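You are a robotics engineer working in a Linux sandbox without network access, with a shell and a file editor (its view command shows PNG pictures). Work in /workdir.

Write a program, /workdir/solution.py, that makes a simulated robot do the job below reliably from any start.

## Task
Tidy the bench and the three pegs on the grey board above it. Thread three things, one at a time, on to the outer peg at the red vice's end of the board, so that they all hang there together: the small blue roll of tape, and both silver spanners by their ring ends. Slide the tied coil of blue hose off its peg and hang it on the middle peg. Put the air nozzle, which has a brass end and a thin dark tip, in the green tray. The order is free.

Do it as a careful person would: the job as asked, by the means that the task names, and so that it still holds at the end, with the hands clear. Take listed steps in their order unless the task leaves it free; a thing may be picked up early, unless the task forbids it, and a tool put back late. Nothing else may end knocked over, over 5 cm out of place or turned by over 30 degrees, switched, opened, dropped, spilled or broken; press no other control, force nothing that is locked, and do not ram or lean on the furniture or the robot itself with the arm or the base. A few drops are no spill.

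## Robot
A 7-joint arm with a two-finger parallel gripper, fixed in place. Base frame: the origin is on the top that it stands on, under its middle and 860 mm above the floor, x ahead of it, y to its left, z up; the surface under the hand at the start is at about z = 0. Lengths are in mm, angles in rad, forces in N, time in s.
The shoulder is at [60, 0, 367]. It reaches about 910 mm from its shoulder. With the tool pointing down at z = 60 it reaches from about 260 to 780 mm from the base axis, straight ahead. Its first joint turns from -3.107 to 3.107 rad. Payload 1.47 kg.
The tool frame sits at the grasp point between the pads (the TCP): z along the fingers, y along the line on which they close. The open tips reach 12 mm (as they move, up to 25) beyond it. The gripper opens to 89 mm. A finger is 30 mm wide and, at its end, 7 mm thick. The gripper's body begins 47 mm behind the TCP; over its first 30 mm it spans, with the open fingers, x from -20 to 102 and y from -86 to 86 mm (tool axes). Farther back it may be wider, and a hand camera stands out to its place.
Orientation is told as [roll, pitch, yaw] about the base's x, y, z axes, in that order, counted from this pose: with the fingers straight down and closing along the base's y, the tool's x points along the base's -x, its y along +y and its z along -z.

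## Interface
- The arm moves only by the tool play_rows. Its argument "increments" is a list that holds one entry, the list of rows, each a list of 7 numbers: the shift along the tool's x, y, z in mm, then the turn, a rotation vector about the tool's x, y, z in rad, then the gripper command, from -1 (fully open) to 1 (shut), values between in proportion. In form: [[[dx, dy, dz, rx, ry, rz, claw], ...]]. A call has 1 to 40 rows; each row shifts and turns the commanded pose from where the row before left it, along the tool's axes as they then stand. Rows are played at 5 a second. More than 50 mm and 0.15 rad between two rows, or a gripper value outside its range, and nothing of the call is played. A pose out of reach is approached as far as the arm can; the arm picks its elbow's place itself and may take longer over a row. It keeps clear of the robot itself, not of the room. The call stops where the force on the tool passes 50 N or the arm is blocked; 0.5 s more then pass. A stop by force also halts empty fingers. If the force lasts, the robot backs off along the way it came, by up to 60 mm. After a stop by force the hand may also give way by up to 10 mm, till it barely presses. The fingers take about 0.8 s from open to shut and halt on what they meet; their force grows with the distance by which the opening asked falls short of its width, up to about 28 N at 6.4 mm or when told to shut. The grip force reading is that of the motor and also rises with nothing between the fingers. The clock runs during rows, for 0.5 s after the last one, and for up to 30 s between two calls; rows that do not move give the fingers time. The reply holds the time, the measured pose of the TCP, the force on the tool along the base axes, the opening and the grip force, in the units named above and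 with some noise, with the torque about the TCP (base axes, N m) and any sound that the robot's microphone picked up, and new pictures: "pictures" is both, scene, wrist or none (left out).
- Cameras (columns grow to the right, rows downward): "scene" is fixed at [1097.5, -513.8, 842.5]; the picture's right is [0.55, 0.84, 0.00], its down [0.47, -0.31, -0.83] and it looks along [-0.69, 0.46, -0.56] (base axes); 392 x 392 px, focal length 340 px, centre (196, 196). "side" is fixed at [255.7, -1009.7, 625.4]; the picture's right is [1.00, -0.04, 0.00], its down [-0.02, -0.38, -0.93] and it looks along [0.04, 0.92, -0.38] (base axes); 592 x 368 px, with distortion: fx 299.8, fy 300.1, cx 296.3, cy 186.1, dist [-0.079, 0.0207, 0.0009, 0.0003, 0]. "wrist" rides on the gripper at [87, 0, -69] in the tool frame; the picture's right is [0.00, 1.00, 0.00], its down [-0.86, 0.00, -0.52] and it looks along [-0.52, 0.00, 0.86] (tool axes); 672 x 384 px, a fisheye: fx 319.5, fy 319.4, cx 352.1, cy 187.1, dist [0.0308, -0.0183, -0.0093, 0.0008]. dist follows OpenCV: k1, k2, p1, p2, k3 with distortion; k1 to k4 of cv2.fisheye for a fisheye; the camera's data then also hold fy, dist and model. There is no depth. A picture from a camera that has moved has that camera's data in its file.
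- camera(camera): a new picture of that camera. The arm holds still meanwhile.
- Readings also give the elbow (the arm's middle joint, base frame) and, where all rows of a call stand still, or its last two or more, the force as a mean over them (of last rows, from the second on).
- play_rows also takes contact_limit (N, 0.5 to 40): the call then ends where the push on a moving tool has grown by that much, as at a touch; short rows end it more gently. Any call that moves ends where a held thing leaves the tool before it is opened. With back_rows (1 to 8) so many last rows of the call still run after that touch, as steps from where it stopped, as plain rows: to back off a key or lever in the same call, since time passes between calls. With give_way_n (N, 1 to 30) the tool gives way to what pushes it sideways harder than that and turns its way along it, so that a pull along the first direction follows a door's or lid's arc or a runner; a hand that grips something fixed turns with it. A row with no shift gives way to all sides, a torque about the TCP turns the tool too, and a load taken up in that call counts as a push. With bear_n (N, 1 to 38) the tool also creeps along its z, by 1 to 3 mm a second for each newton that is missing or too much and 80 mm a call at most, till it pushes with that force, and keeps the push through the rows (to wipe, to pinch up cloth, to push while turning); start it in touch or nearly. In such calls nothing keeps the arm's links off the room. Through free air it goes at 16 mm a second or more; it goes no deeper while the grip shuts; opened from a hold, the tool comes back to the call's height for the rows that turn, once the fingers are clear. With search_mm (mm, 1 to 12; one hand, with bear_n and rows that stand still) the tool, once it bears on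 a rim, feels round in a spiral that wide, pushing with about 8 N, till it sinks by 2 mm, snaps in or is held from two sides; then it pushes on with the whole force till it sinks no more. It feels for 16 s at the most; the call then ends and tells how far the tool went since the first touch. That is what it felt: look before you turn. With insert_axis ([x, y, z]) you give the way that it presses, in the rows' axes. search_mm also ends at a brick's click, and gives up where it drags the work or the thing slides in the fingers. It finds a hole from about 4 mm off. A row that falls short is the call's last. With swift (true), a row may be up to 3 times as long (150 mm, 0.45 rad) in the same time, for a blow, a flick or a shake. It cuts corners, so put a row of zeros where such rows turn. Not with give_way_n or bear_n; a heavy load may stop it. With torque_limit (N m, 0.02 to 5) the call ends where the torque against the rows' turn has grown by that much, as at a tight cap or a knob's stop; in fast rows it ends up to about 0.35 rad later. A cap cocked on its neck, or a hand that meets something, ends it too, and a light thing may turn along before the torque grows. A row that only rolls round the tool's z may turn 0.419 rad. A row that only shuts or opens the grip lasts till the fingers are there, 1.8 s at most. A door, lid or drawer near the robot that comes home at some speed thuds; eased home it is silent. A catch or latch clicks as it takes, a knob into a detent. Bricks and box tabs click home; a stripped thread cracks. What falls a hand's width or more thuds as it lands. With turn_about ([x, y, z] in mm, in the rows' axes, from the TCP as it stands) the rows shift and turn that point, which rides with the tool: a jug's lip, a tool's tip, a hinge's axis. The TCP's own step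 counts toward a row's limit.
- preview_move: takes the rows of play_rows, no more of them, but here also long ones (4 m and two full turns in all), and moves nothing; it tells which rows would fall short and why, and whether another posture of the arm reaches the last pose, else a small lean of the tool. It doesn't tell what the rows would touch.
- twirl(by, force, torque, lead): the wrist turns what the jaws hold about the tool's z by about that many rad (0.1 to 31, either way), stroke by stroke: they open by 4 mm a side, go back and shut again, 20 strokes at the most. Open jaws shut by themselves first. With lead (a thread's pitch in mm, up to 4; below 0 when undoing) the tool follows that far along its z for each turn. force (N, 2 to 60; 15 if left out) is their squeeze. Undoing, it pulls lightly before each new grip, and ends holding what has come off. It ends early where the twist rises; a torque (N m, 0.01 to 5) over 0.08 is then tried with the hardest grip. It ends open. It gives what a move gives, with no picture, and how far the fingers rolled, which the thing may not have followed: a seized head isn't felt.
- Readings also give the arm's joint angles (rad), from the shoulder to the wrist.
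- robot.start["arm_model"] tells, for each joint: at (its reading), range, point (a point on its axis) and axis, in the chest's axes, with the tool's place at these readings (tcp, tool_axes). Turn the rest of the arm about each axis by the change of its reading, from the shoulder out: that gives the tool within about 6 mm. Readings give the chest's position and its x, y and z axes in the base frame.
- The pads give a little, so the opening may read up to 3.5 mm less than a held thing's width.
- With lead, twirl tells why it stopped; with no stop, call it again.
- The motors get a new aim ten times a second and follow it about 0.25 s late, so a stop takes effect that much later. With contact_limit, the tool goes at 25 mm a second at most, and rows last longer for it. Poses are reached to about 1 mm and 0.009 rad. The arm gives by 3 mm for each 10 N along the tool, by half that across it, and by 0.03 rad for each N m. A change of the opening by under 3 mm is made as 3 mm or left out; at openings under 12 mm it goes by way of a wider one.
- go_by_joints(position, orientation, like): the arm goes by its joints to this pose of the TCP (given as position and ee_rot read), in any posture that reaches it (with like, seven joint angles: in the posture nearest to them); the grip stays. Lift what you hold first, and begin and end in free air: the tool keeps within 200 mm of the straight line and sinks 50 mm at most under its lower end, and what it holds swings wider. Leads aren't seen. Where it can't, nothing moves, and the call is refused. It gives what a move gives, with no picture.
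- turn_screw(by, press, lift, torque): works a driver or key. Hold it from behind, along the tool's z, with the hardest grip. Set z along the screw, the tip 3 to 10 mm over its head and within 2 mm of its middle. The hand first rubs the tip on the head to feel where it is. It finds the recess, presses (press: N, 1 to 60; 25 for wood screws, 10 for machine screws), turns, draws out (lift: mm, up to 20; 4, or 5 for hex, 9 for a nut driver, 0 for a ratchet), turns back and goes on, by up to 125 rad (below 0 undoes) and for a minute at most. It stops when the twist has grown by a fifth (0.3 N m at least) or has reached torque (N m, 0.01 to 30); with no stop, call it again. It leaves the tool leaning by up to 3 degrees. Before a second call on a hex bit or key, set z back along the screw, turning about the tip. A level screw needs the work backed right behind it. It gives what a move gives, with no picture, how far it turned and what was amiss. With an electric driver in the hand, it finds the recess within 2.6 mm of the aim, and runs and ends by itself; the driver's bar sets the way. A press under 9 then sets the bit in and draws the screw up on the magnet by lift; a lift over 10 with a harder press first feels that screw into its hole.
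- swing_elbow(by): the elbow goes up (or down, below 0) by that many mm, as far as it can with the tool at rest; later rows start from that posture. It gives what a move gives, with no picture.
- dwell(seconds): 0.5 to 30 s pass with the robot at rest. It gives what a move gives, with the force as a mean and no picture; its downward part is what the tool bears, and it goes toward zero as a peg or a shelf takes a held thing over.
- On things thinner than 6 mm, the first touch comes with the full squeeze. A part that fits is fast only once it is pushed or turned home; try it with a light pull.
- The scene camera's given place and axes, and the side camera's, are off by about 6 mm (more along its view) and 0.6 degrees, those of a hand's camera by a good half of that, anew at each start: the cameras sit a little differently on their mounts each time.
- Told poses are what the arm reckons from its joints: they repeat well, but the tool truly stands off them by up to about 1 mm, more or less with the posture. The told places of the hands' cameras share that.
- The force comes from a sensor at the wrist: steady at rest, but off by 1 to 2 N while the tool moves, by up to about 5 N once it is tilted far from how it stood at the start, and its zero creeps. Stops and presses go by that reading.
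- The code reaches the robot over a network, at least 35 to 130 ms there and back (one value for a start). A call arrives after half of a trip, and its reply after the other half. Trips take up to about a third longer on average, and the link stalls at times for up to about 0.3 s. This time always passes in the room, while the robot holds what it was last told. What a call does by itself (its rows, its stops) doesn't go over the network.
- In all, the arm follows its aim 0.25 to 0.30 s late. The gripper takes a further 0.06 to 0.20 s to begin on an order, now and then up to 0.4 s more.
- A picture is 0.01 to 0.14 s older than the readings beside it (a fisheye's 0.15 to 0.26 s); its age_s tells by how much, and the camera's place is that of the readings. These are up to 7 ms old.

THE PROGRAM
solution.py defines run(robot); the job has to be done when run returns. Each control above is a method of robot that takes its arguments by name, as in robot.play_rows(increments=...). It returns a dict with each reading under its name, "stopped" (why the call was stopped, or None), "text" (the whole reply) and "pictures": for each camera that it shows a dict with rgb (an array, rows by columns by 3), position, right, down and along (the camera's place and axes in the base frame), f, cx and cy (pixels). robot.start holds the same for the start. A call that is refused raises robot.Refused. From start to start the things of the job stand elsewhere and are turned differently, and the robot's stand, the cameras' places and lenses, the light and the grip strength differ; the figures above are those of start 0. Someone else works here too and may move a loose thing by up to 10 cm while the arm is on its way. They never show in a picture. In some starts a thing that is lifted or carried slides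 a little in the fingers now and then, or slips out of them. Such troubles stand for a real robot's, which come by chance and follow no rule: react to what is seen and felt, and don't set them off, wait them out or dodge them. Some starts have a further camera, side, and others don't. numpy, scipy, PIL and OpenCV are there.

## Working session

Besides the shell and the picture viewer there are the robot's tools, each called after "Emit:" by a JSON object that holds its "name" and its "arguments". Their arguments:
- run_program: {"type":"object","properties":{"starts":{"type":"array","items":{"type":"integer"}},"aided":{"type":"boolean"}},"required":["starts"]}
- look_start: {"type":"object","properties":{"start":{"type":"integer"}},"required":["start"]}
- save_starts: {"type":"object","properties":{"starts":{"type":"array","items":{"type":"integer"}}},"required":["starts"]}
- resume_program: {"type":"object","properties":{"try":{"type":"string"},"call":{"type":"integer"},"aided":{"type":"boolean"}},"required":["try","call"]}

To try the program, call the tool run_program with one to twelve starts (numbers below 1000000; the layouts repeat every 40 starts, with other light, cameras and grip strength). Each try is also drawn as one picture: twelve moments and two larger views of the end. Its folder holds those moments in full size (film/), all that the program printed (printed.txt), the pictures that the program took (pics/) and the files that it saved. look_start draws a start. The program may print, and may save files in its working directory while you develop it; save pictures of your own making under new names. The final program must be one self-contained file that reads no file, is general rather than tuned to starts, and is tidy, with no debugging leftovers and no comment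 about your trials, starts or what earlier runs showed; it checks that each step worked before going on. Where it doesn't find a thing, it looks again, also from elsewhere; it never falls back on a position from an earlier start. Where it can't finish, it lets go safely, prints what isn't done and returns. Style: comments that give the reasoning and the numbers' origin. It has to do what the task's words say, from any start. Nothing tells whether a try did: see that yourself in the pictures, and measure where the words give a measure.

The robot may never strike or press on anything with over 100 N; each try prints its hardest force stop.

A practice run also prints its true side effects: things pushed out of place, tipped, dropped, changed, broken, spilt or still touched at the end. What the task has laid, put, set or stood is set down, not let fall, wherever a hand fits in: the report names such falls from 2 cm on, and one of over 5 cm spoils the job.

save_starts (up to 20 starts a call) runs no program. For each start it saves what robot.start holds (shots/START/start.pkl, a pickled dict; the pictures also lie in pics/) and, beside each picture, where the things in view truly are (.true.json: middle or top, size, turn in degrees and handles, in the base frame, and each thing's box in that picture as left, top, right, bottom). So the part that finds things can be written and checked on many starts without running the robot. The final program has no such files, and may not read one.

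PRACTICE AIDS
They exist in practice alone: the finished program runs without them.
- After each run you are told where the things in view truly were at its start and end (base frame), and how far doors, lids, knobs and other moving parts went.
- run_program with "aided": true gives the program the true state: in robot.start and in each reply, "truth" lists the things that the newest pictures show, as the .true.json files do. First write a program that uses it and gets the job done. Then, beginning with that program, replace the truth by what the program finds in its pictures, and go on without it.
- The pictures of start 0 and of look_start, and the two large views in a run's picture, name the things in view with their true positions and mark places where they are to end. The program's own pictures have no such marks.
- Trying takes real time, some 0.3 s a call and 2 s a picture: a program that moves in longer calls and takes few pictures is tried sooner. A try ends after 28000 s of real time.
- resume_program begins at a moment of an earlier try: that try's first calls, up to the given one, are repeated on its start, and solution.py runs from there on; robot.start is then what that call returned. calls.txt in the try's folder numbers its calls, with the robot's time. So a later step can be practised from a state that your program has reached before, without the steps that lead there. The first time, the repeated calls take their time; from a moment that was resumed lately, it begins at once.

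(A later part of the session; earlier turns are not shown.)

View /workdir/runs/035_start205/film.png

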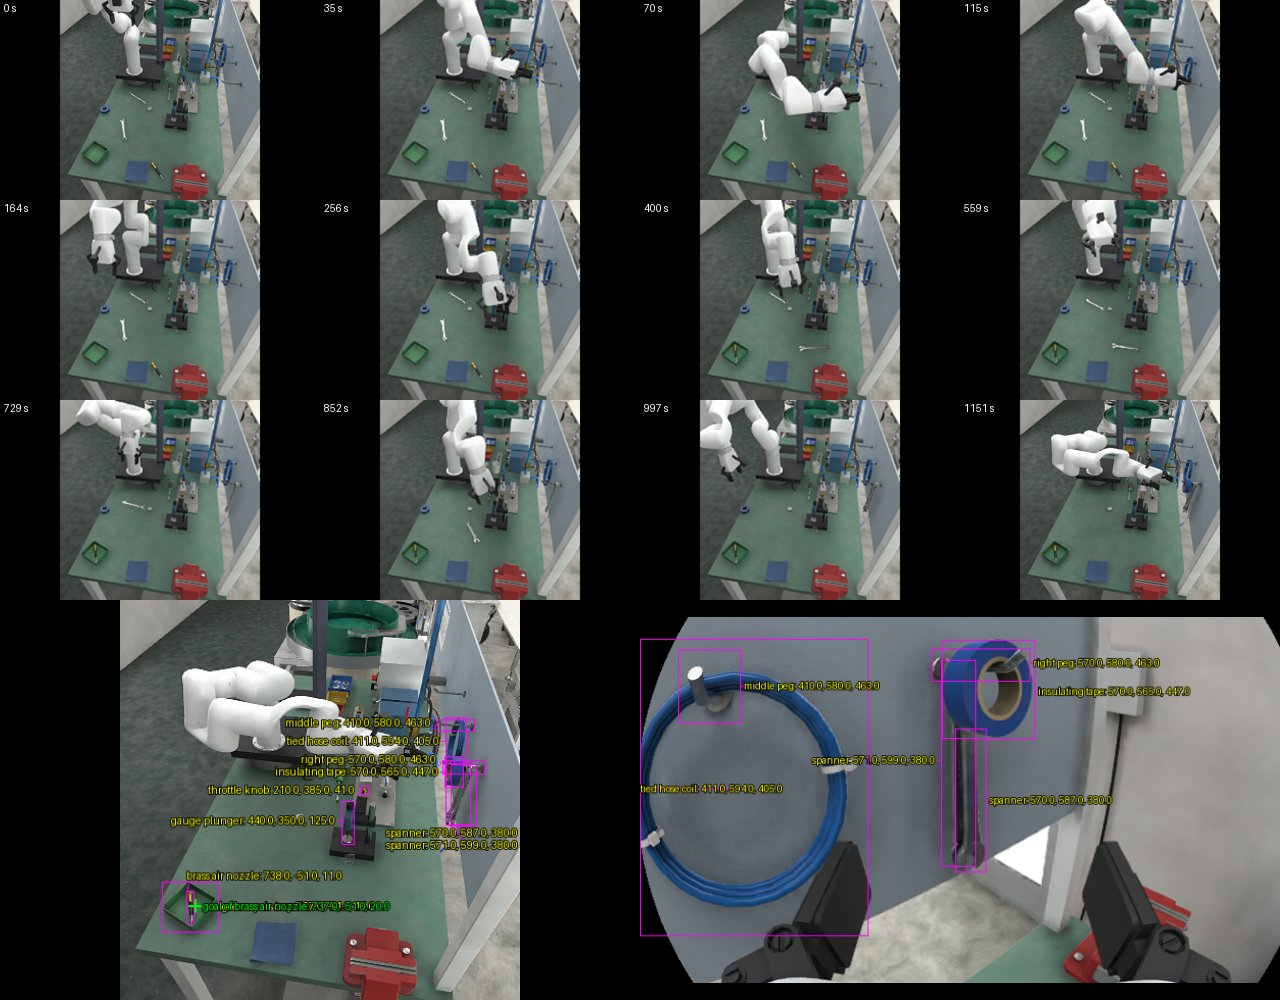

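```bash
cd /workdir && wc -l src/*.py && cat src/10_head.py src/20_model.py src/30_arm.py
```

```text
    93 src/10_head.py
   126 src/20_model.py
   198 src/30_arm.py
   123 src/40_view.py
   189 src/50_board.py
   371 src/60_bench.py
   198 src/70_grips.py
   695 src/80_job.py
  1993 total
"""Tidies the bench: moves the hose coil, hangs the spanners and the tape, puts the nozzle in the tray.

Everything is found with the hand's camera. Lengths are in mm, angles in rad unless a name or a
comment says degrees, forces in N. The sizes of things were measured in rectified pictures.
"""
import heapq
import itertools

import cv2
import numpy as np
from scipy import ndimage, optimize
from scipy.spatial.transform import Rotation

UP = np.array([0.0, 0.0, 1.0])
TOOL_AT_ZERO = np.diag([-1.0, 1.0, -1.0])  # the tool's axes where roll, pitch and yaw read zero
DEG = np.pi / 180


class Failed(Exception):
    """A step did not work; its text says what was seen or felt."""


class Missing(Failed):
    """A thing was looked for everywhere and not found."""


# ---------------------------------------------------------------------------------- geometry

def unit(v):
    v = np.asarray(v, float)
    return v / np.linalg.norm(v, axis=-1, keepdims=True)


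def heading(angle):
    return np.array([np.cos(angle), np.sin(angle), 0.0])


def bearing(v):
    return np.arctan2(v[1], v[0])


def turn(vector):
    return Rotation.from_rotvec(vector).as_matrix()


def turn_between(a, b):
    """The rotation vector, in the axes a, that brings a to b."""
    return Rotation.from_matrix(a.T @ b).as_rotvec()


def tool_axes(z, x):
    """The tool's axes (as columns) with the fingers along z and the camera on the side of x."""
    z = unit(z)
    x = unit(x - z * np.dot(x, z))
    return np.column_stack([x, np.cross(z, x), z])


def roll_pitch_yaw(axes):
    """The tool's orientation as the robot takes it; the roll is what remains, so a level tool is no trouble."""
    m = axes @ TOOL_AT_ZERO
    yaw, pitch = bearing(m[:, 0]), np.arctan2(-m[2, 0], np.hypot(m[0, 0], m[1, 0]))
    rest = turn([0, -pitch, 0]) @ turn([0, 0, -yaw]) @ m
    return [float(np.arctan2(rest[2, 1], rest[1, 1])), float(pitch), float(yaw)]


def compose(a, b):
    """The pose b, given in the frame a, in the frame that a is given in; a pose is (position, axes)."""
    return a[0] + a[1] @ b[0], a[1] @ b[1]


def invert(pose):
    return -pose[1].T @ pose[0], pose[1].T


def moved(pose, shift):
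    return pose[0] + shift, pose[1]


def between(a, b, step, angle):
    """Poses from a (left out) to b in a straight line, at most step and angle apart."""
    shift, spin = b[0] - a[0], turn_between(a[1], b[1])
    n = max(1, int(np.ceil(max(np.linalg.norm(shift) / step, np.linalg.norm(spin) / angle))))
    return [(a[0] + shift * k / n, a[1] @ turn(spin * k / n)) for k in range(1, n + 1)]


def through(poses, step, angle):
    return [pose for a, b in zip(poses, poses[1:]) for pose in between(a, b, step, angle)]


def circle(centre, radius, e1, e2, n=48):
    a = np.arange(n)[:, None] * 2 * np.pi / n
    return centre + radius * (np.cos(a) * e1 + np.sin(a) * e2)


# ------------------------------------------------------------------------- the robot's shape

OPEN = 88.8           # the widest opening, as it reads
TRANSIT_Z = 250.0     # the tallest thing on the bench, the gauge's column, ends about 25 mm lower
PLATE = np.array([[-140.0, -120.0, 62.0], [140.0, 220.0, 106.0]])  # the robot's own base plate
MAST = np.array([-110.0, 160.0])  # its own camera mast, with the space that the arm keeps from it


def tip_reach(opening):
    """How far the fingertips stand beyond the TCP; felt on a flat top at these openings."""
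    return float(np.interp(opening, [0, 13, 27, 45, 62, OPEN], [24.4, 25.3, 25.3, 23.6, 20.9, 12.3]))


def hand_spheres(opening):
    """The hand as spheres (x, y, z, radius in the tool frame): fingers, links, body, camera."""
    tip, half = tip_reach(opening), opening / 2
    knuckle_y = np.interp(opening, [0, 44, OPEN], [46, 60, 75])
    knuckle_z = np.interp(opening, [0, 44, OPEN], [-42, -52, -68])
    spheres = [(-42, 0, -92, 19), (-42, 0, -110, 19), (92, 0, -83, 20), (60, 0, -106, 12), (0, 0, -76, 27)]
    for s in (-1, 1):
        for x in (-11, 0, 11):
            spheres += [(x, s * (half + 3.5), tip - 4, 4), (x * 0.8, s * (half + 7), tip - 17, 7),
                        (x * 0.8, s * (half + 7), tip - 32, 7)]
        spheres += [(0, s * (half + 11), tip - 50, 14), (0, s * knuckle_y, knuckle_z, 12),
                    (0, s * (half + 11 + knuckle_y) / 2, (tip - 50 + knuckle_z) / 2, 12),
                    (0, s * 27, -76, 27), (0, s * 16, -118, 35), (15, s * 43, -58, 10), (-15, s * 43, -58, 10)]
    return np.array(spheres, float)


def clear_of_stand(centres, radii):
    """How far spheres stay from the robot's plate, foot, column and mast."""
    x, y, z = np.moveaxis(centres, -1, 0)
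    plate = np.linalg.norm(centres - np.clip(centres, PLATE[0], PLATE[1]), axis=-1)
    foot = np.hypot(np.maximum(np.hypot(x, y) - 100, 0), np.maximum(z - PLATE[0, 2], 0))
    column = np.hypot(np.hypot(x - 60, y), np.maximum(z - 367, 0)) - 48
    from_mast = np.hypot(x - MAST[0], y - MAST[1])
    mast = np.minimum(np.hypot(from_mast, np.maximum(z - 830, 0)) - 48, np.hypot(from_mast, z - 870) - 80)
    return np.minimum.reduce([plate, foot, column, mast]) - radii


class Kinematics:
    """The arm's model; every method takes many postures at once."""

    SHOULDER = slice(0, 4)    # spheres that turn on the column
    UPPER_ARM = slice(0, 10)
    FOREARM = slice(10, 15)
    WRIST = 15                # this sphere and all after it ride with the wrist or the hand
    HAND = 19

    def __init__(self, start):
        model = start["arm_model"]
        chest, origin = np.array(start["chest axes"]).T, np.array(start["chest position"])
        self.at = np.array(model["at"])
        self.axes = unit(np.array(model["axis"]) @ chest.T)
        self.points = np.array(model["point"]) @ chest.T + origin
        self.tcp = chest @ model["tcp"] + origin
        self.tool = chest @ np.array(model["tool_axes"]).T
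        self.shoulder = self.points[1]
        self.low, self.high = np.array(model["range"]).T + [[0.06], [-0.06]]
        self.low[3] = 0.56  # the elbow is straight at 0.40; nearer to that the arm follows rows badly
        self.cross = np.array([np.cross(np.eye(3), axis) for axis in self.axes])

    def forward(self, q):
        """The TCP, the tool's axes, and each joint's axis and a point on it."""
        q = np.atleast_2d(q)
        rotation, shift = np.tile(np.eye(3), (len(q), 1, 1)), np.zeros((len(q), 3))
        axes, points = [], []
        for j, k in enumerate(self.cross):
            axes.append(rotation @ self.axes[j])
            points.append(rotation @ self.points[j] + shift)
            a = (q[:, j] - self.at[j])[:, None, None]
            rotation = rotation @ (np.eye(3) + np.sin(a) * k + (1 - np.cos(a)) * (k @ k))
            shift = points[-1] - rotation @ self.points[j]
        return rotation @ self.tcp + shift, rotation @ self.tool, np.array(axes), np.array(points)

    def inverse(self, pose, q, rounds):
        """Least-norm steps toward the pose, as the arm itself takes them; also tells which arrive."""
        for _ in range(rounds):
            tcp, tool, axes, points = self.forward(q)
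            spin = Rotation.from_matrix(pose[1] @ tool.transpose(0, 2, 1)).as_rotvec()
            error = np.hstack([(pose[0] - tcp) / 300, spin])  # 300 mm weigh as much as 1 rad
            jacobian = np.concatenate([np.cross(axes, tcp - points) / 300, axes], 2).transpose(1, 0, 2)
            damped = jacobian.transpose(0, 2, 1) @ jacobian + 2e-4 * np.eye(6)
            step = (jacobian @ np.linalg.solve(damped, error[..., None]))[..., 0]
            step /= np.maximum(1, 2 * np.abs(step).max(1, keepdims=True))
            q = np.clip(q + step, self.low, self.high)
        return q, np.linalg.norm(error, axis=1) < 3e-3

    def spheres(self, q, hand):
        """Centres and radii of spheres that cover the moving links and the hand."""
        tcp, tool, a, p = self.forward(q)
        shoulder, elbow, wrist = p[1], p[3], p[4]
        knee = wrist - 280 * a[4]
        links = [(shoulder + along * a[2] + aside * a[1], r) for along, aside, r in
                 ((0, 80, 45), (60, 80, 45), (110, 55, 48), (150, 10, 46), (215, 0, 48))]
        links += [(elbow, 48), (elbow - 80 * a[3], 46), ((elbow + knee) / 2 - 80 * a[3], 46),
                  (knee - 70 * a[3], 46), (knee, 46)]
        links += [(wrist - back * a[4] - aside * a[5], r) for back, aside, r in
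                  ((220, 0, 43), (160, 0, 42), (100, 25, 40), (50, 50, 38), (0, 50, 40))]
        links += [(wrist, 42)] + [(tcp - back * tool[:, :, 2], 41) for back in (260, 210, 165)]
        centres = np.concatenate([np.stack([c for c, _ in links], 1),
                                  tcp[:, None] + hand[:, :3] @ tool.transpose(0, 2, 1)], 1)
        return centres, np.concatenate([[r for _, r in links], hand[:, 3]])

    @staticmethod
    def wrist_margin(q):
        """Below zero with the wrist bent far back at the roll where go_by_joints may swap postures and sweep wide."""
        return np.maximum(q[:, 5] + 1.15, np.abs(q[:, 6] - 1.0) - 0.35)

    def clearance(self, q, hand, room):
        """The least gap of each posture to the robot itself and to the room."""
        centres, radii = self.spheres(q, hand)

        def gap(a, b):
            apart = np.linalg.norm(centres[:, a, None] - centres[:, None, b], axis=-1)
            return (apart - radii[a, None] - radii[b]).min((1, 2))

        moving = slice(self.SHOULDER.stop, None)
        return np.minimum.reduce([
            clear_of_stand(centres[:, moving], radii[moving]).min(1),
            room(centres[:, moving], radii[moving]).min(1),
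            gap(slice(self.FOREARM.start + 1, None), self.SHOULDER),
            gap(slice(self.WRIST, None), self.UPPER_ARM),
            gap(slice(self.HAND, None), self.FOREARM) + 10])  # these two are built to pass closely


# ------------------------------------------------------------------------------------ moving

NO_LOAD = np.zeros((0, 4))


class Arm:
    """Moves the robot and remembers its last reading."""

    def __init__(self, robot):
        self.robot = robot
        self.reading = robot.start
        self.model = Kinematics(robot.start)
        self.random = np.random.default_rng(0)
        self.claw = -1.0
        self.load = NO_LOAD   # spheres round what the hand carries
        self.bumps = []       # where the tool was bound for when it met something in what seemed free air
        self.risk = None      # a function that gives the chance of losing a load that falls at these points

    @property
    def pose(self):
        angles = Rotation.from_euler("xyz", self.reading["ee_rot"])
        return np.array(self.reading["position"], float), angles.as_matrix() @ TOOL_AT_ZERO

    @property
    def joints(self):
        return np.array(self.reading["joint angles"], float)

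    @property
    def opening(self):
        return self.reading["width"]

    @property
    def force(self):
        return np.array(self.reading["force"], float)

    def hand(self):
        return np.vstack([hand_spheres(self.opening), self.load])

    def play(self, rows, **options):
        """Plays the rows; returns why they were stopped, or None."""
        for first in range(0, len(rows), 40):
            self.reading = self.robot.play_rows(increments=[rows[first:first + 40]], **options)
            if self.reading["stopped"]:
                return self.reading["stopped"]
        return None

    def follow(self, poses, step=30.0, angle=0.12, **options):
        """Goes through the poses in straight lines; a row lasts 0.2 s, so step sets the speed."""
        rows, (position, axes) = [], self.pose
        for to, to_axes in through([self.pose] + list(poses), step, angle):
            rows.append([*map(float, axes.T @ (to - position)), *map(float, turn_between(axes, to_axes)), self.claw])
            position, axes = to, to_axes
        return self.play(rows, **options)

    def go(self, poses, **options):
        """As follow, through what should be free air."""
        stopped = self.follow(poses, **options)
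        if stopped:
            raise Failed(stopped)
        if np.linalg.norm(self.pose[0] - poses[-1][0]) > 8:
            raise Failed("the arm fell short of its aim")

    def retrace(self, path, **options):
        """Goes back to the start of a path from wherever on it the tool stands."""
        def off(k):
            a, b = path[k][0], path[k + 1][0]
            share = np.clip((self.pose[0] - a) @ (b - a) / max((b - a) @ (b - a), 1e-6), 0, 1)
            return np.linalg.norm(a + share * (b - a) - self.pose[0])

        self.go(path[min(range(len(path) - 1), key=off)::-1], **options)

    def touch(self, shift, step, limit):
        """Creeps by that shift; True if it met something on the way."""
        return bool(self.follow([moved(self.pose, shift)], step=step, contact_limit=limit))

    def rest(self, **options):
        self.play([[0.0] * 6 + [self.claw]], **options)

    def set_opening(self, opening):
        self.claw = float(np.clip(1 - 2 * opening / OPEN, -1, 1))
        self.rest()
        return self.opening

    def shut(self):
        """Shuts by 5 mm at a time: at full speed, a finger that rode up on something would strike a blow."""
        self.claw = 1.0
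        self.play([[0.0] * 6 + [float(1 - 2 * opening / OPEN)] for opening in np.arange(self.opening - 5, 12, -5)]
                  + [[0.0] * 6 + [self.claw]])
        return self.opening

    def effort(self, a, b):
        """The lengths of straight lines in joint space; a load is kept over the open bench where that can be."""
        length = np.linalg.norm(b - a, axis=-1)
        if not len(self.load):
            return length
        risks = [self.risk(self.model.forward(a + share * (b - a))[0]) for share in np.arange(0.05, 1, 0.1)]
        return length * (1 + 12 * np.mean(risks, 0))

    def postures(self, poses, room, hand=None, seeds=120):
        """Ways to go through the poses in straight lines, best first.

        Each is (cost, posture at the first pose, posture at the last). They are solved at the last pose, the
        hardest one, and traced back from there.
        """
        model, hand = self.model, self.hand() if hand is None else hand
        q = self.random.uniform(model.low, model.high, (seeds, 7))
        q[:seeds // 4] = np.clip(self.joints + self.random.normal(0, 0.4, (seeds // 4, 7)), model.low, model.high)
        q[0] = self.joints
        q, alive = model.inverse(poses[-1], q, 40)
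        q = last = q[alive]
        gap, slack, jerk = np.full(len(q), np.inf), np.full(len(q), np.inf), np.zeros(len(q))
        for pose in [poses[-1]] + through(poses[::-1], 30, 0.12):
            if not len(q):
                return []
            before = q
            q, alive = model.inverse(pose, q, 4)
            gap = np.minimum(gap, model.clearance(q, hand, room))
            slack = np.minimum(slack, np.minimum(q - model.low, model.high - q).min(1))
            jerk = np.maximum(jerk, np.abs(q - before).max(1))  # large near a singular posture
            alive &= (gap > 0) & (slack > 1e-3)
            q, last, gap, slack, jerk = (x[alive] for x in (q, last, gap, slack, jerk))
        if not len(q):
            return []
        elbow_z = model.forward(q)[3][3][:, 2]
        cost = (0.25 * self.effort(self.joints, q) + np.maximum(0, 40 - gap) / 15
                + 6 * np.maximum(0, 0.25 - slack) + 6 * np.maximum(0, jerk - 0.2) - elbow_z / 200)
        return [(cost[i], q[i], last[i]) for i in np.argsort(cost) if model.wrist_margin(q[[i]]) > 0]

    def route(self, goal, room):
        """Postures that lead to the goal by straight lines in joint space, or None."""
        model, hand, here = self.model, self.hand(), self.joints

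        def gaps(q):
            return np.minimum(model.clearance(q, hand, room), 20 + 100 * model.wrist_margin(q))

        ends = gaps(np.array([here, goal]))

        def free(a, b):
            q = np.linspace(a, b, int(np.abs(b - a).max() / 0.05) + 2)
            # 20 mm of gap are asked for, less only while leaving or nearing a tight end.
            need = np.minimum(20, np.minimum(ends[0] - 3 + 40 * np.abs(q - here).max(1),
                                             ends[1] - 3 + 40 * np.abs(q - goal).max(1)))
            return (gaps(q) > need).all()

        vias = here + self.random.uniform(0, 1, (600, 1)) * (goal - here)
        vias += self.random.normal(0, 1, (600, 7)) * self.random.uniform(0.15, 0.9, (600, 1))
        vias = np.clip(vias, model.low, model.high)
        efforts = 0.5 + self.effort(here, vias) + self.effort(vias, goal)  # a bend has to be worth its while
        direct = free(here, goal)
        if direct:
            worthwhile = efforts < self.effort(here, goal)
            vias, efforts = vias[worthwhile], efforts[worthwhile]
        vias = vias[np.argsort(efforts)]
        vias = vias[gaps(vias) > 35] if len(vias) else vias
        leaving, nearing = [], []
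        for via in vias[:60]:
            leaves, nears = free(here, via), free(via, goal)
            if leaves and nears:
                return [via, goal]
            leaving += [via] * bool(leaves)
            nearing += [via] * bool(nears)
        if direct:
            return [goal]
        for a, b in itertools.product(leaving[:6], nearing[:6]):
            if free(a, b):
                return [a, b, goal]
        return None

    def swing(self, goal):
        """Goes along a straight line in joint space; False if the arm refuses or strays from it.

        Over a long step go_by_joints may choose another posture and sweep wide, so the steps are short.
        Each takes about a second, so shorter ones still carry a load gently.
        """
        step = 0.2 if len(self.load) else 0.35
        for q in np.linspace(self.joints, goal, int(np.abs(goal - self.joints).max() / step) + 2)[1:]:
            tcp, tool = (x[0] for x in self.model.forward(q)[:2])
            try:
                self.reading = self.robot.go_by_joints(position=tcp.tolist(), orientation=roll_pitch_yaw(tool),
                                                       like=q.tolist())
            except self.robot.Refused:
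                return False
            if self.reading["stopped"]:
                if self.opening > 3:  # nothing has slipped out, so something stood in the way
                    self.bumps.append(tcp)
                raise Failed(self.reading["stopped"])
            if np.abs(self.joints - q).max() > 0.4:
                return False
        return True

    def travel(self, postures, room):
        """Goes to the first of these postures that a free route leads to; False if there is none."""
        for _, goal, _ in postures[:24:3]:
            route = self.route(goal, room)
            if route and all(self.swing(q) for q in route):
                return True
        return False
```

```bash
cd /workdir && cat src/40_view.py src/50_board.py
```

```text
# ---------------------------------------------------------------------------------- pictures

CAMERA = np.array([87.0, 0.0, -69.0])  # the hand camera's place in the tool frame


def chroma(rgb):
    """Brightness, greenness and blueness as logarithms: shade shifts only the first."""
    r, g, b = np.moveaxis(np.log(rgb + 6.0), -1, 0)  # the 6 keeps the grain of dark parts small
    return g, g - (r + b) / 2, b - r


def balanced(rgb, gains):
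    """Takes out a colour cast, which scales sRGB values plus 14; a clipped channel is as bright as any other."""
    true = np.maximum((rgb + 14) * np.float32(gains) - 14, 0)
    return true + ramp(rgb, 215, 245) * (true.max(-1, keepdims=True) - true)


class View:
    """A picture of the hand's fisheye camera, with the tool's pose and opening at that time."""

    def __init__(self, picture, pose, opening, mount, gains):
        self.picture, self.pose, self.opening = picture, pose, opening
        self.rgb = picture["rgb"].astype(np.float32)
        self.focal = np.array([picture["f"], picture["fy"]])
        self.centre = np.array([picture["cx"], picture["cy"]])
        self.light, self.green, self.blue = chroma(cv2.GaussianBlur(balanced(self.rgb, gains), (0, 0), 0.7))
        self.remount(mount)

    def remount(self, mount):
        """Corrects the told place of the camera by a shift and a turn in the tool's axes."""
        u, _, v = np.linalg.svd(np.array([self.picture[k] for k in ("right", "down", "along")]))
        self.position = self.picture["position"] + self.pose[1] @ mount[:3]
        self.axes = u @ v @ turn(self.pose[1] @ mount[3:]).T

    def stretch(self, angle):
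        k, a = self.picture["dist"], angle * angle
        return 1 + a * (k[0] + a * (k[1] + a * (k[2] + a * k[3])))

    def project(self, points):
        q = (points - self.position) @ self.axes.T
        radius = np.hypot(q[..., 0], q[..., 1]) + 1e-9
        angle = np.minimum(np.arctan2(radius, q[..., 2]), 1.35)  # beyond the lens's circle anyway
        return self.centre + self.focal * q[..., :2] * (angle * self.stretch(angle) / radius)[..., None]

    def rays(self, pixels):
        xy = (np.asarray(pixels, float) - self.centre) / self.focal
        angle = radius = np.linalg.norm(xy, axis=-1, keepdims=True) + 1e-9
        for _ in range(6):
            angle = radius / self.stretch(np.minimum(angle, 1.35))
        return np.concatenate([np.sin(angle) * xy / radius, np.cos(angle)], -1) @ self.axes

    def on_plane(self, pixels, point, normal):
        rays = self.rays(pixels)
        return self.position + rays * (np.dot(point - self.position, normal) / (rays @ normal))[..., None]

    def sample(self, image, points):
        """The values of an image of this view's size where the points show; zero outside it."""
        pixels = self.project(points).astype(np.float32)
        values = cv2.remap(image, pixels.reshape(-1, *pixels.shape[-2:]), None, cv2.INTER_LINEAR)
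        return values.reshape(pixels.shape[:-1] + image.shape[2:])

    def of_tool(self, points):
        return self.pose[0] + points @ self.pose[1].T

    def scale(self, point):
        """Pixels to a mm at that point."""
        return self.focal[0] / np.linalg.norm(point - self.position)

    def shows(self):
        """1 where the picture shows the room, 0 on the hand and outside the lens's circle."""
        mask = np.zeros(self.light.shape, np.uint8)
        cv2.circle(mask, tuple(int(c) for c in self.centre), int(1.06 * self.focal[0]), 1, -1)
        for *centre, radius in hand_spheres(self.opening):
            if centre[0] < 30:  # the camera does not see itself; 4 mm are added for its unknown mount
                point = self.of_tool(np.array(centre))
                cv2.circle(mask, tuple(int(c) for c in self.project(point)), int((radius + 4) * self.scale(point)), 0, -1)
        return mask.astype(np.float32)


def white_balance(picture, pose, opening):
    """The gains that make the fingers' pads the neutral grey that they are."""
    view = View(picture, pose, opening, np.zeros(6), np.ones(3))
    pads = view.of_tool(np.array([[x, side * opening / 2, z] for x in range(-9, 10, 2)
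                                  for side in (-1, 1) for z in range(-24, 5, 2)]))
    colours = view.sample(cv2.GaussianBlur(view.rgb, (0, 0), 0.7), pads) + 14
    return np.median(colours[:, 1:2] / colours, 0)


class Eye:
    """Takes the hand camera's pictures and keeps what is known of its mount and colours."""

    def __init__(self, arm):
        self.arm, self.mount = arm, np.zeros(6)
        self.gains = white_balance(arm.reading["pictures"]["wrist"], arm.pose, arm.opening)

    def last(self):
        return View(self.arm.reading["pictures"]["wrist"], self.arm.pose, self.arm.opening, self.mount, self.gains)

    def look(self):
        self.arm.rest(pictures="wrist")  # a picture is up to 0.26 s old, so the arm first comes to rest
        return self.last()


def camera_pose(place, azimuth, pitch):
    """The tool's pose with its camera at that place, uppermost, and the fingers that far below level."""
    axes = turn(UP * azimuth) @ turn([0, pitch, 0]) @ tool_axes(heading(0), UP)
    return place - axes @ CAMERA, axes


def ramp(values, zero, one):
    return np.clip((values - zero) / (one - zero), 0, 1).astype(np.float32)


def peak(scores):
    """The highest score and its place (column, row), refined by a parabola in each direction."""
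    row, column = np.unravel_index(np.argmax(scores), scores.shape)
    place = []
    for line, i in ((scores[row], column), (scores[:, column], row)):
        a, b, c = line[i - 1:i + 2] if 0 < i < len(line) - 1 else (0, 1, 0)
        place.append(i + 0.5 * (a - c) / min(a - 2 * b + c, -1e-9))
    return float(scores[row, column]), np.array(place)


# ----------------------------------------------------------------- finding the coil and pegs

COIL_RADIUS = 61.0        # to the middle of its bundle of turns
COIL_SAG = 54.0           # from a peg's axis down to the centre of the coil on it
ROD_RADIUS = 3.0          # a peg is a round rod,
ROD_LENGTH = 70.0         # level for this long from the board to its bend,
TIP_LENGTH = 15.0         # with a tip
TIP_SLOPE = 37 * DEG      # that is turned up


def hose_pixels(view):
    """The hose is the bluest thing about: 0.95 to 1.4, against 0.15 for the board."""
    return (view.blue > 0.6) & (view.shows() > 0)


def miss_circle(view, rays, centre, normal, radius):
    """By how far each ray passes the circle, and at which of its 120 points."""
    across = unit(np.cross(normal, UP))
    points = circle(centre, radius, across, np.cross(normal, across), 120) - view.position
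    squared = (points ** 2).sum(1) - (rays @ points.T) ** 2
    return np.sqrt(np.maximum(squared.min(1), 1e-6)), squared.argmin(1)


def fit_coil(sightings, centre, yaw):
    """Fits an upright ring to rays of hose; gives its centre, its normal's bearing and how much of it shows."""
    def misses(x):
        return [miss_circle(view, rays, x[:3], heading(x[3]), COIL_RADIUS) for view, rays in sightings]

    fit = optimize.least_squares(lambda x: np.concatenate([m for m, _ in misses(x)]), [*centre, yaw],
                                 loss="cauchy", f_scale=8.0, x_scale=[1, 1, 1, 0.02], diff_step=1e-4, max_nfev=40)
    miss, where = (np.concatenate(part) for part in zip(*misses(fit.x)))
    shown = len(set(where[miss < 8] // 4)) / 30
    return fit.x[:3], fit.x[3], shown * np.mean(miss < 8)


def hose_rays(view, mask):
    pixels = np.argwhere(mask)[:, ::-1]
    return view.rays(pixels[::max(1, len(pixels) // 400)])


def find_coil(view):
    """The coil's centre and the level direction into the board behind it, or None."""
    hose = hose_pixels(view)
    closed = cv2.dilate(hose.astype(np.uint8), np.ones((13, 13), np.uint8))  # bridges the ties
    contours, tree = cv2.findContours(closed, cv2.RETR_CCOMP, cv2.CHAIN_APPROX_NONE)
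    best = (0.8, None)
    for contour, (_, _, _, parent) in zip(contours, tree[0] if contours else []):
        if parent < 0 or cv2.contourArea(contour) < 500:
            continue
        rim = cv2.drawContours(np.zeros_like(closed), [contour], 0, 1, 44)
        rays = hose_rays(view, hose & (rim > 0))
        middle = unit(view.rays(contour[:, 0]).mean(0))
        centre = view.position + middle * COIL_RADIUS / np.percentile(np.linalg.norm(rays - middle, axis=1), 90)
        for guess in (-0.7, 0.0, 0.7):
            at, yaw, quality = fit_coil([(view, rays)], centre, bearing(middle) + guess)
            into = heading(yaw) * np.sign(heading(yaw) @ middle)
            # Through the coil shows the bluish grey board, and it hangs well above the bench.
            behind = view.sample(view.blue, circle(at, 30, np.cross(into, UP), UP))
            if quality > best[0] and at[2] > 200 and abs(np.median(behind) - 0.13) < 0.15:
                best = (quality, (at, into))
    return best[1]


def refit_coil(views, centre, into, within=16):
    """The coil again, from the hose that shows near where it is thought to be."""
    sightings = []
    for view in views:
        rays = hose_rays(view, hose_pixels(view))
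        rays = rays[miss_circle(view, rays, centre, into, COIL_RADIUS)[0] < within] if len(rays) else rays
        if len(rays) > 40:
            sightings.append((view, rays))
    if not sightings:
        return centre, into, 0.0
    centre, yaw, quality = fit_coil(sightings, centre, bearing(into))
    return centre, heading(yaw), quality


def off_the_board(view):
    """0 on the plain board, 1 on what differs from it in brightness or, like bare steel, in hue."""
    light, _, blue = chroma(cv2.medianBlur(view.picture["rgb"], 61).astype(np.float32))
    warmer = cv2.GaussianBlur(blue - chroma(view.rgb)[2], (0, 0), 1.2)
    return np.maximum(ramp(np.abs(view.light - light), 0.04, 0.24), ramp(warmer, 0.04, 0.13))


def tip_direction(into):
    return -into * np.cos(TIP_SLOPE) + UP * np.sin(TIP_SLOPE)


def match_peg(view, odd, bend, into, within, rod=30.0):
    """Where the bend of a peg shows, by the outline of its tip and that much rod; and a score of up to 1."""
    across = np.cross(into, UP)
    at = view.project(bend)
    half = int(1.3 * (rod + 8) * view.scale(bend)) + 6

    def outline(radius, longer):
        image = np.zeros((8 * half + 4, 8 * half + 4), np.uint8)  # drawn four times as fine
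        for axis, length in ((into, rod), (tip_direction(into), TIP_LENGTH + longer)):
            rims = [circle(end, radius, across, np.cross(axis, across), 20) for end in (bend, bend + axis * length)]
            corners = (view.project(np.vstack(rims)) - at + half + 0.5) * 4 - 0.5
            cv2.fillConvexPoly(image, cv2.convexHull(np.round(corners * 16).astype(np.int32)), 255, shift=4)
        return cv2.resize(image, None, fx=0.25, fy=0.25, interpolation=cv2.INTER_AREA).astype(np.float32)

    inside = outline(ROD_RADIUS, 0)
    beside = outline(2 * ROD_RADIUS, ROD_RADIUS) - inside
    reach = int(within * view.scale(bend)) + 2
    if not (0 <= at[0] < odd.shape[1] and 0 <= at[1] < odd.shape[0]):
        return 0.0, at
    window = cv2.getRectSubPix(odd, (2 * (half + reach) + 1,) * 2, tuple(map(float, at)))
    score, place = peak(cv2.matchTemplate(window, inside / inside.sum() - beside / beside.sum(), cv2.TM_CCORR))
    return score, at + place - reach


def pegs_beside(views, coil, into):
    """Rough bends of the free pegs on either side of the coil, nearest first.

    The rods are level, so in a level plane at their height they show as bars at the same place
    from every viewpoint.
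    """
    across = np.cross(into, UP)
    steps, depths, heights = np.arange(-440.0, 441, 2), np.arange(-80.0, 111, 2), np.arange(40.0, 71, 2)
    grid = coil + heights[:, None, None, None] * UP + depths[:, None, None] * into + steps[:, None] * across
    seen = np.minimum.reduce([view.sample(off_the_board(view) * view.shows(), grid) for view in views])
    bars = ndimage.uniform_filter(seen, (1, 31, 3))
    bars -= np.maximum(np.roll(bars, 7, 2), np.roll(bars, -7, 2))
    bars[:, :, np.abs(steps) < COIL_RADIUS + 25] = 0
    along = bars.max((0, 1))
    found = []
    for k in np.flatnonzero((along > 0.45) & (along == ndimage.maximum_filter1d(along, 41))):
        i, j = np.unravel_index(np.argmax(bars[:, :, k]), bars.shape[:2])
        found.append(grid[i, j, k] - into * 42)  # the bar's middle is this far from the bend
    return sorted(found, key=lambda bend: np.linalg.norm(bend - coil))


def fit_pegs(views, bends, into, mount):
    """Fits two pegs' bends to the views, and with them the camera's mount unless that is given.

    Gives the bends, the way into the board, the mount and, for each peg, its misses in mm in the views that showed it.
    """
    odd = [off_the_board(view) for view in views]
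    # The mount is said to be off by some 3.5 mm and 0.35 degrees.
    spread = np.repeat([3.5, 0.35 * DEG], 3) * (1 if mount is None else 1e-3)
    bends, given = np.array(bends), np.zeros(6) if mount is None else mount
    mount = given
    for within, rod in ((16, 55.0), (5, 30.0), (3, 30.0)):
        sightings = []
        for (view, image), k in itertools.product(zip(views, odd), range(len(bends))):
            view.remount(mount)
            score, pixel = match_peg(view, image, bends[k], into, within, rod)
            if score > 0.45:
                sightings.append((view, k, pixel))

        def misses(x):
            for view in views:
                view.remount(given + x[:6] * spread)
            at = x[6:].reshape(-1, 3)
            return np.array([(view.project(at[k]) - pixel) / view.scale(at[k]) for view, k, pixel in sightings])

        def cost(x):  # a sighting is good to 0.4 mm; the last part only holds a peg that nothing showed
            return np.concatenate([misses(x).ravel() / 0.4, x[:6], (x[6:] - bends.ravel()) / 50])

        x = optimize.least_squares(cost, np.concatenate([(mount - given) / spread, bends.ravel()]), loss="soft_l1", f_scale=2).x
        off = [np.linalg.norm(miss) for miss in misses(x)]
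        bends, mount = x[6:].reshape(-1, 3), given + x[:6] * spread
        into = unit(np.cross(UP, bends[-1] - bends[0]))  * np.sign(np.cross(UP, bends[-1] - bends[0]) @ into)
    return bends, into, mount, [[o for o, s in zip(off, sightings) if s[1] == k] for k in range(len(bends))]



class Board:
    """The bends of the three pegs, the coil's own first, and the level direction into the board."""

    def __init__(self, bends, into):
        self.bends, self.into = np.array(bends), into
        self.across = np.cross(into, UP) * np.sign(np.cross(into, UP) @ (bends[-1] - bends[0]))

    def gaps(self, centres, near):
        """Distances to the board and its pegs; unless near, also to all that may hang on them."""
        axes = np.column_stack([self.across, self.into, UP])
        points, pegs = (centres - self.bends[0]) @ axes, (self.bends - self.bends[0]) @ axes
        # An air line comes down about 200 mm beyond the coil's peg and 30 mm before the bends.
        gaps = [np.hypot(np.maximum(points[..., 0] + 170, 0), np.maximum(-60 - points[..., 1], 0))]
        if near:
            boxes = [(peg + [-3, -15, -3], peg + [3, ROD_LENGTH, 12]) for peg in pegs]
        else:
            boxes = [([-75, -15, -175], pegs[-1] + [75, ROD_LENGTH, 20])]
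        # The board ends about 210 mm below its pegs.
        boxes.append(([-2000, ROD_LENGTH - (0 if near else 15), -260], [2000, 2000, 2000]))
        return np.minimum.reduce(gaps + [np.linalg.norm(points - np.clip(points, *box), axis=-1) for box in boxes])
```

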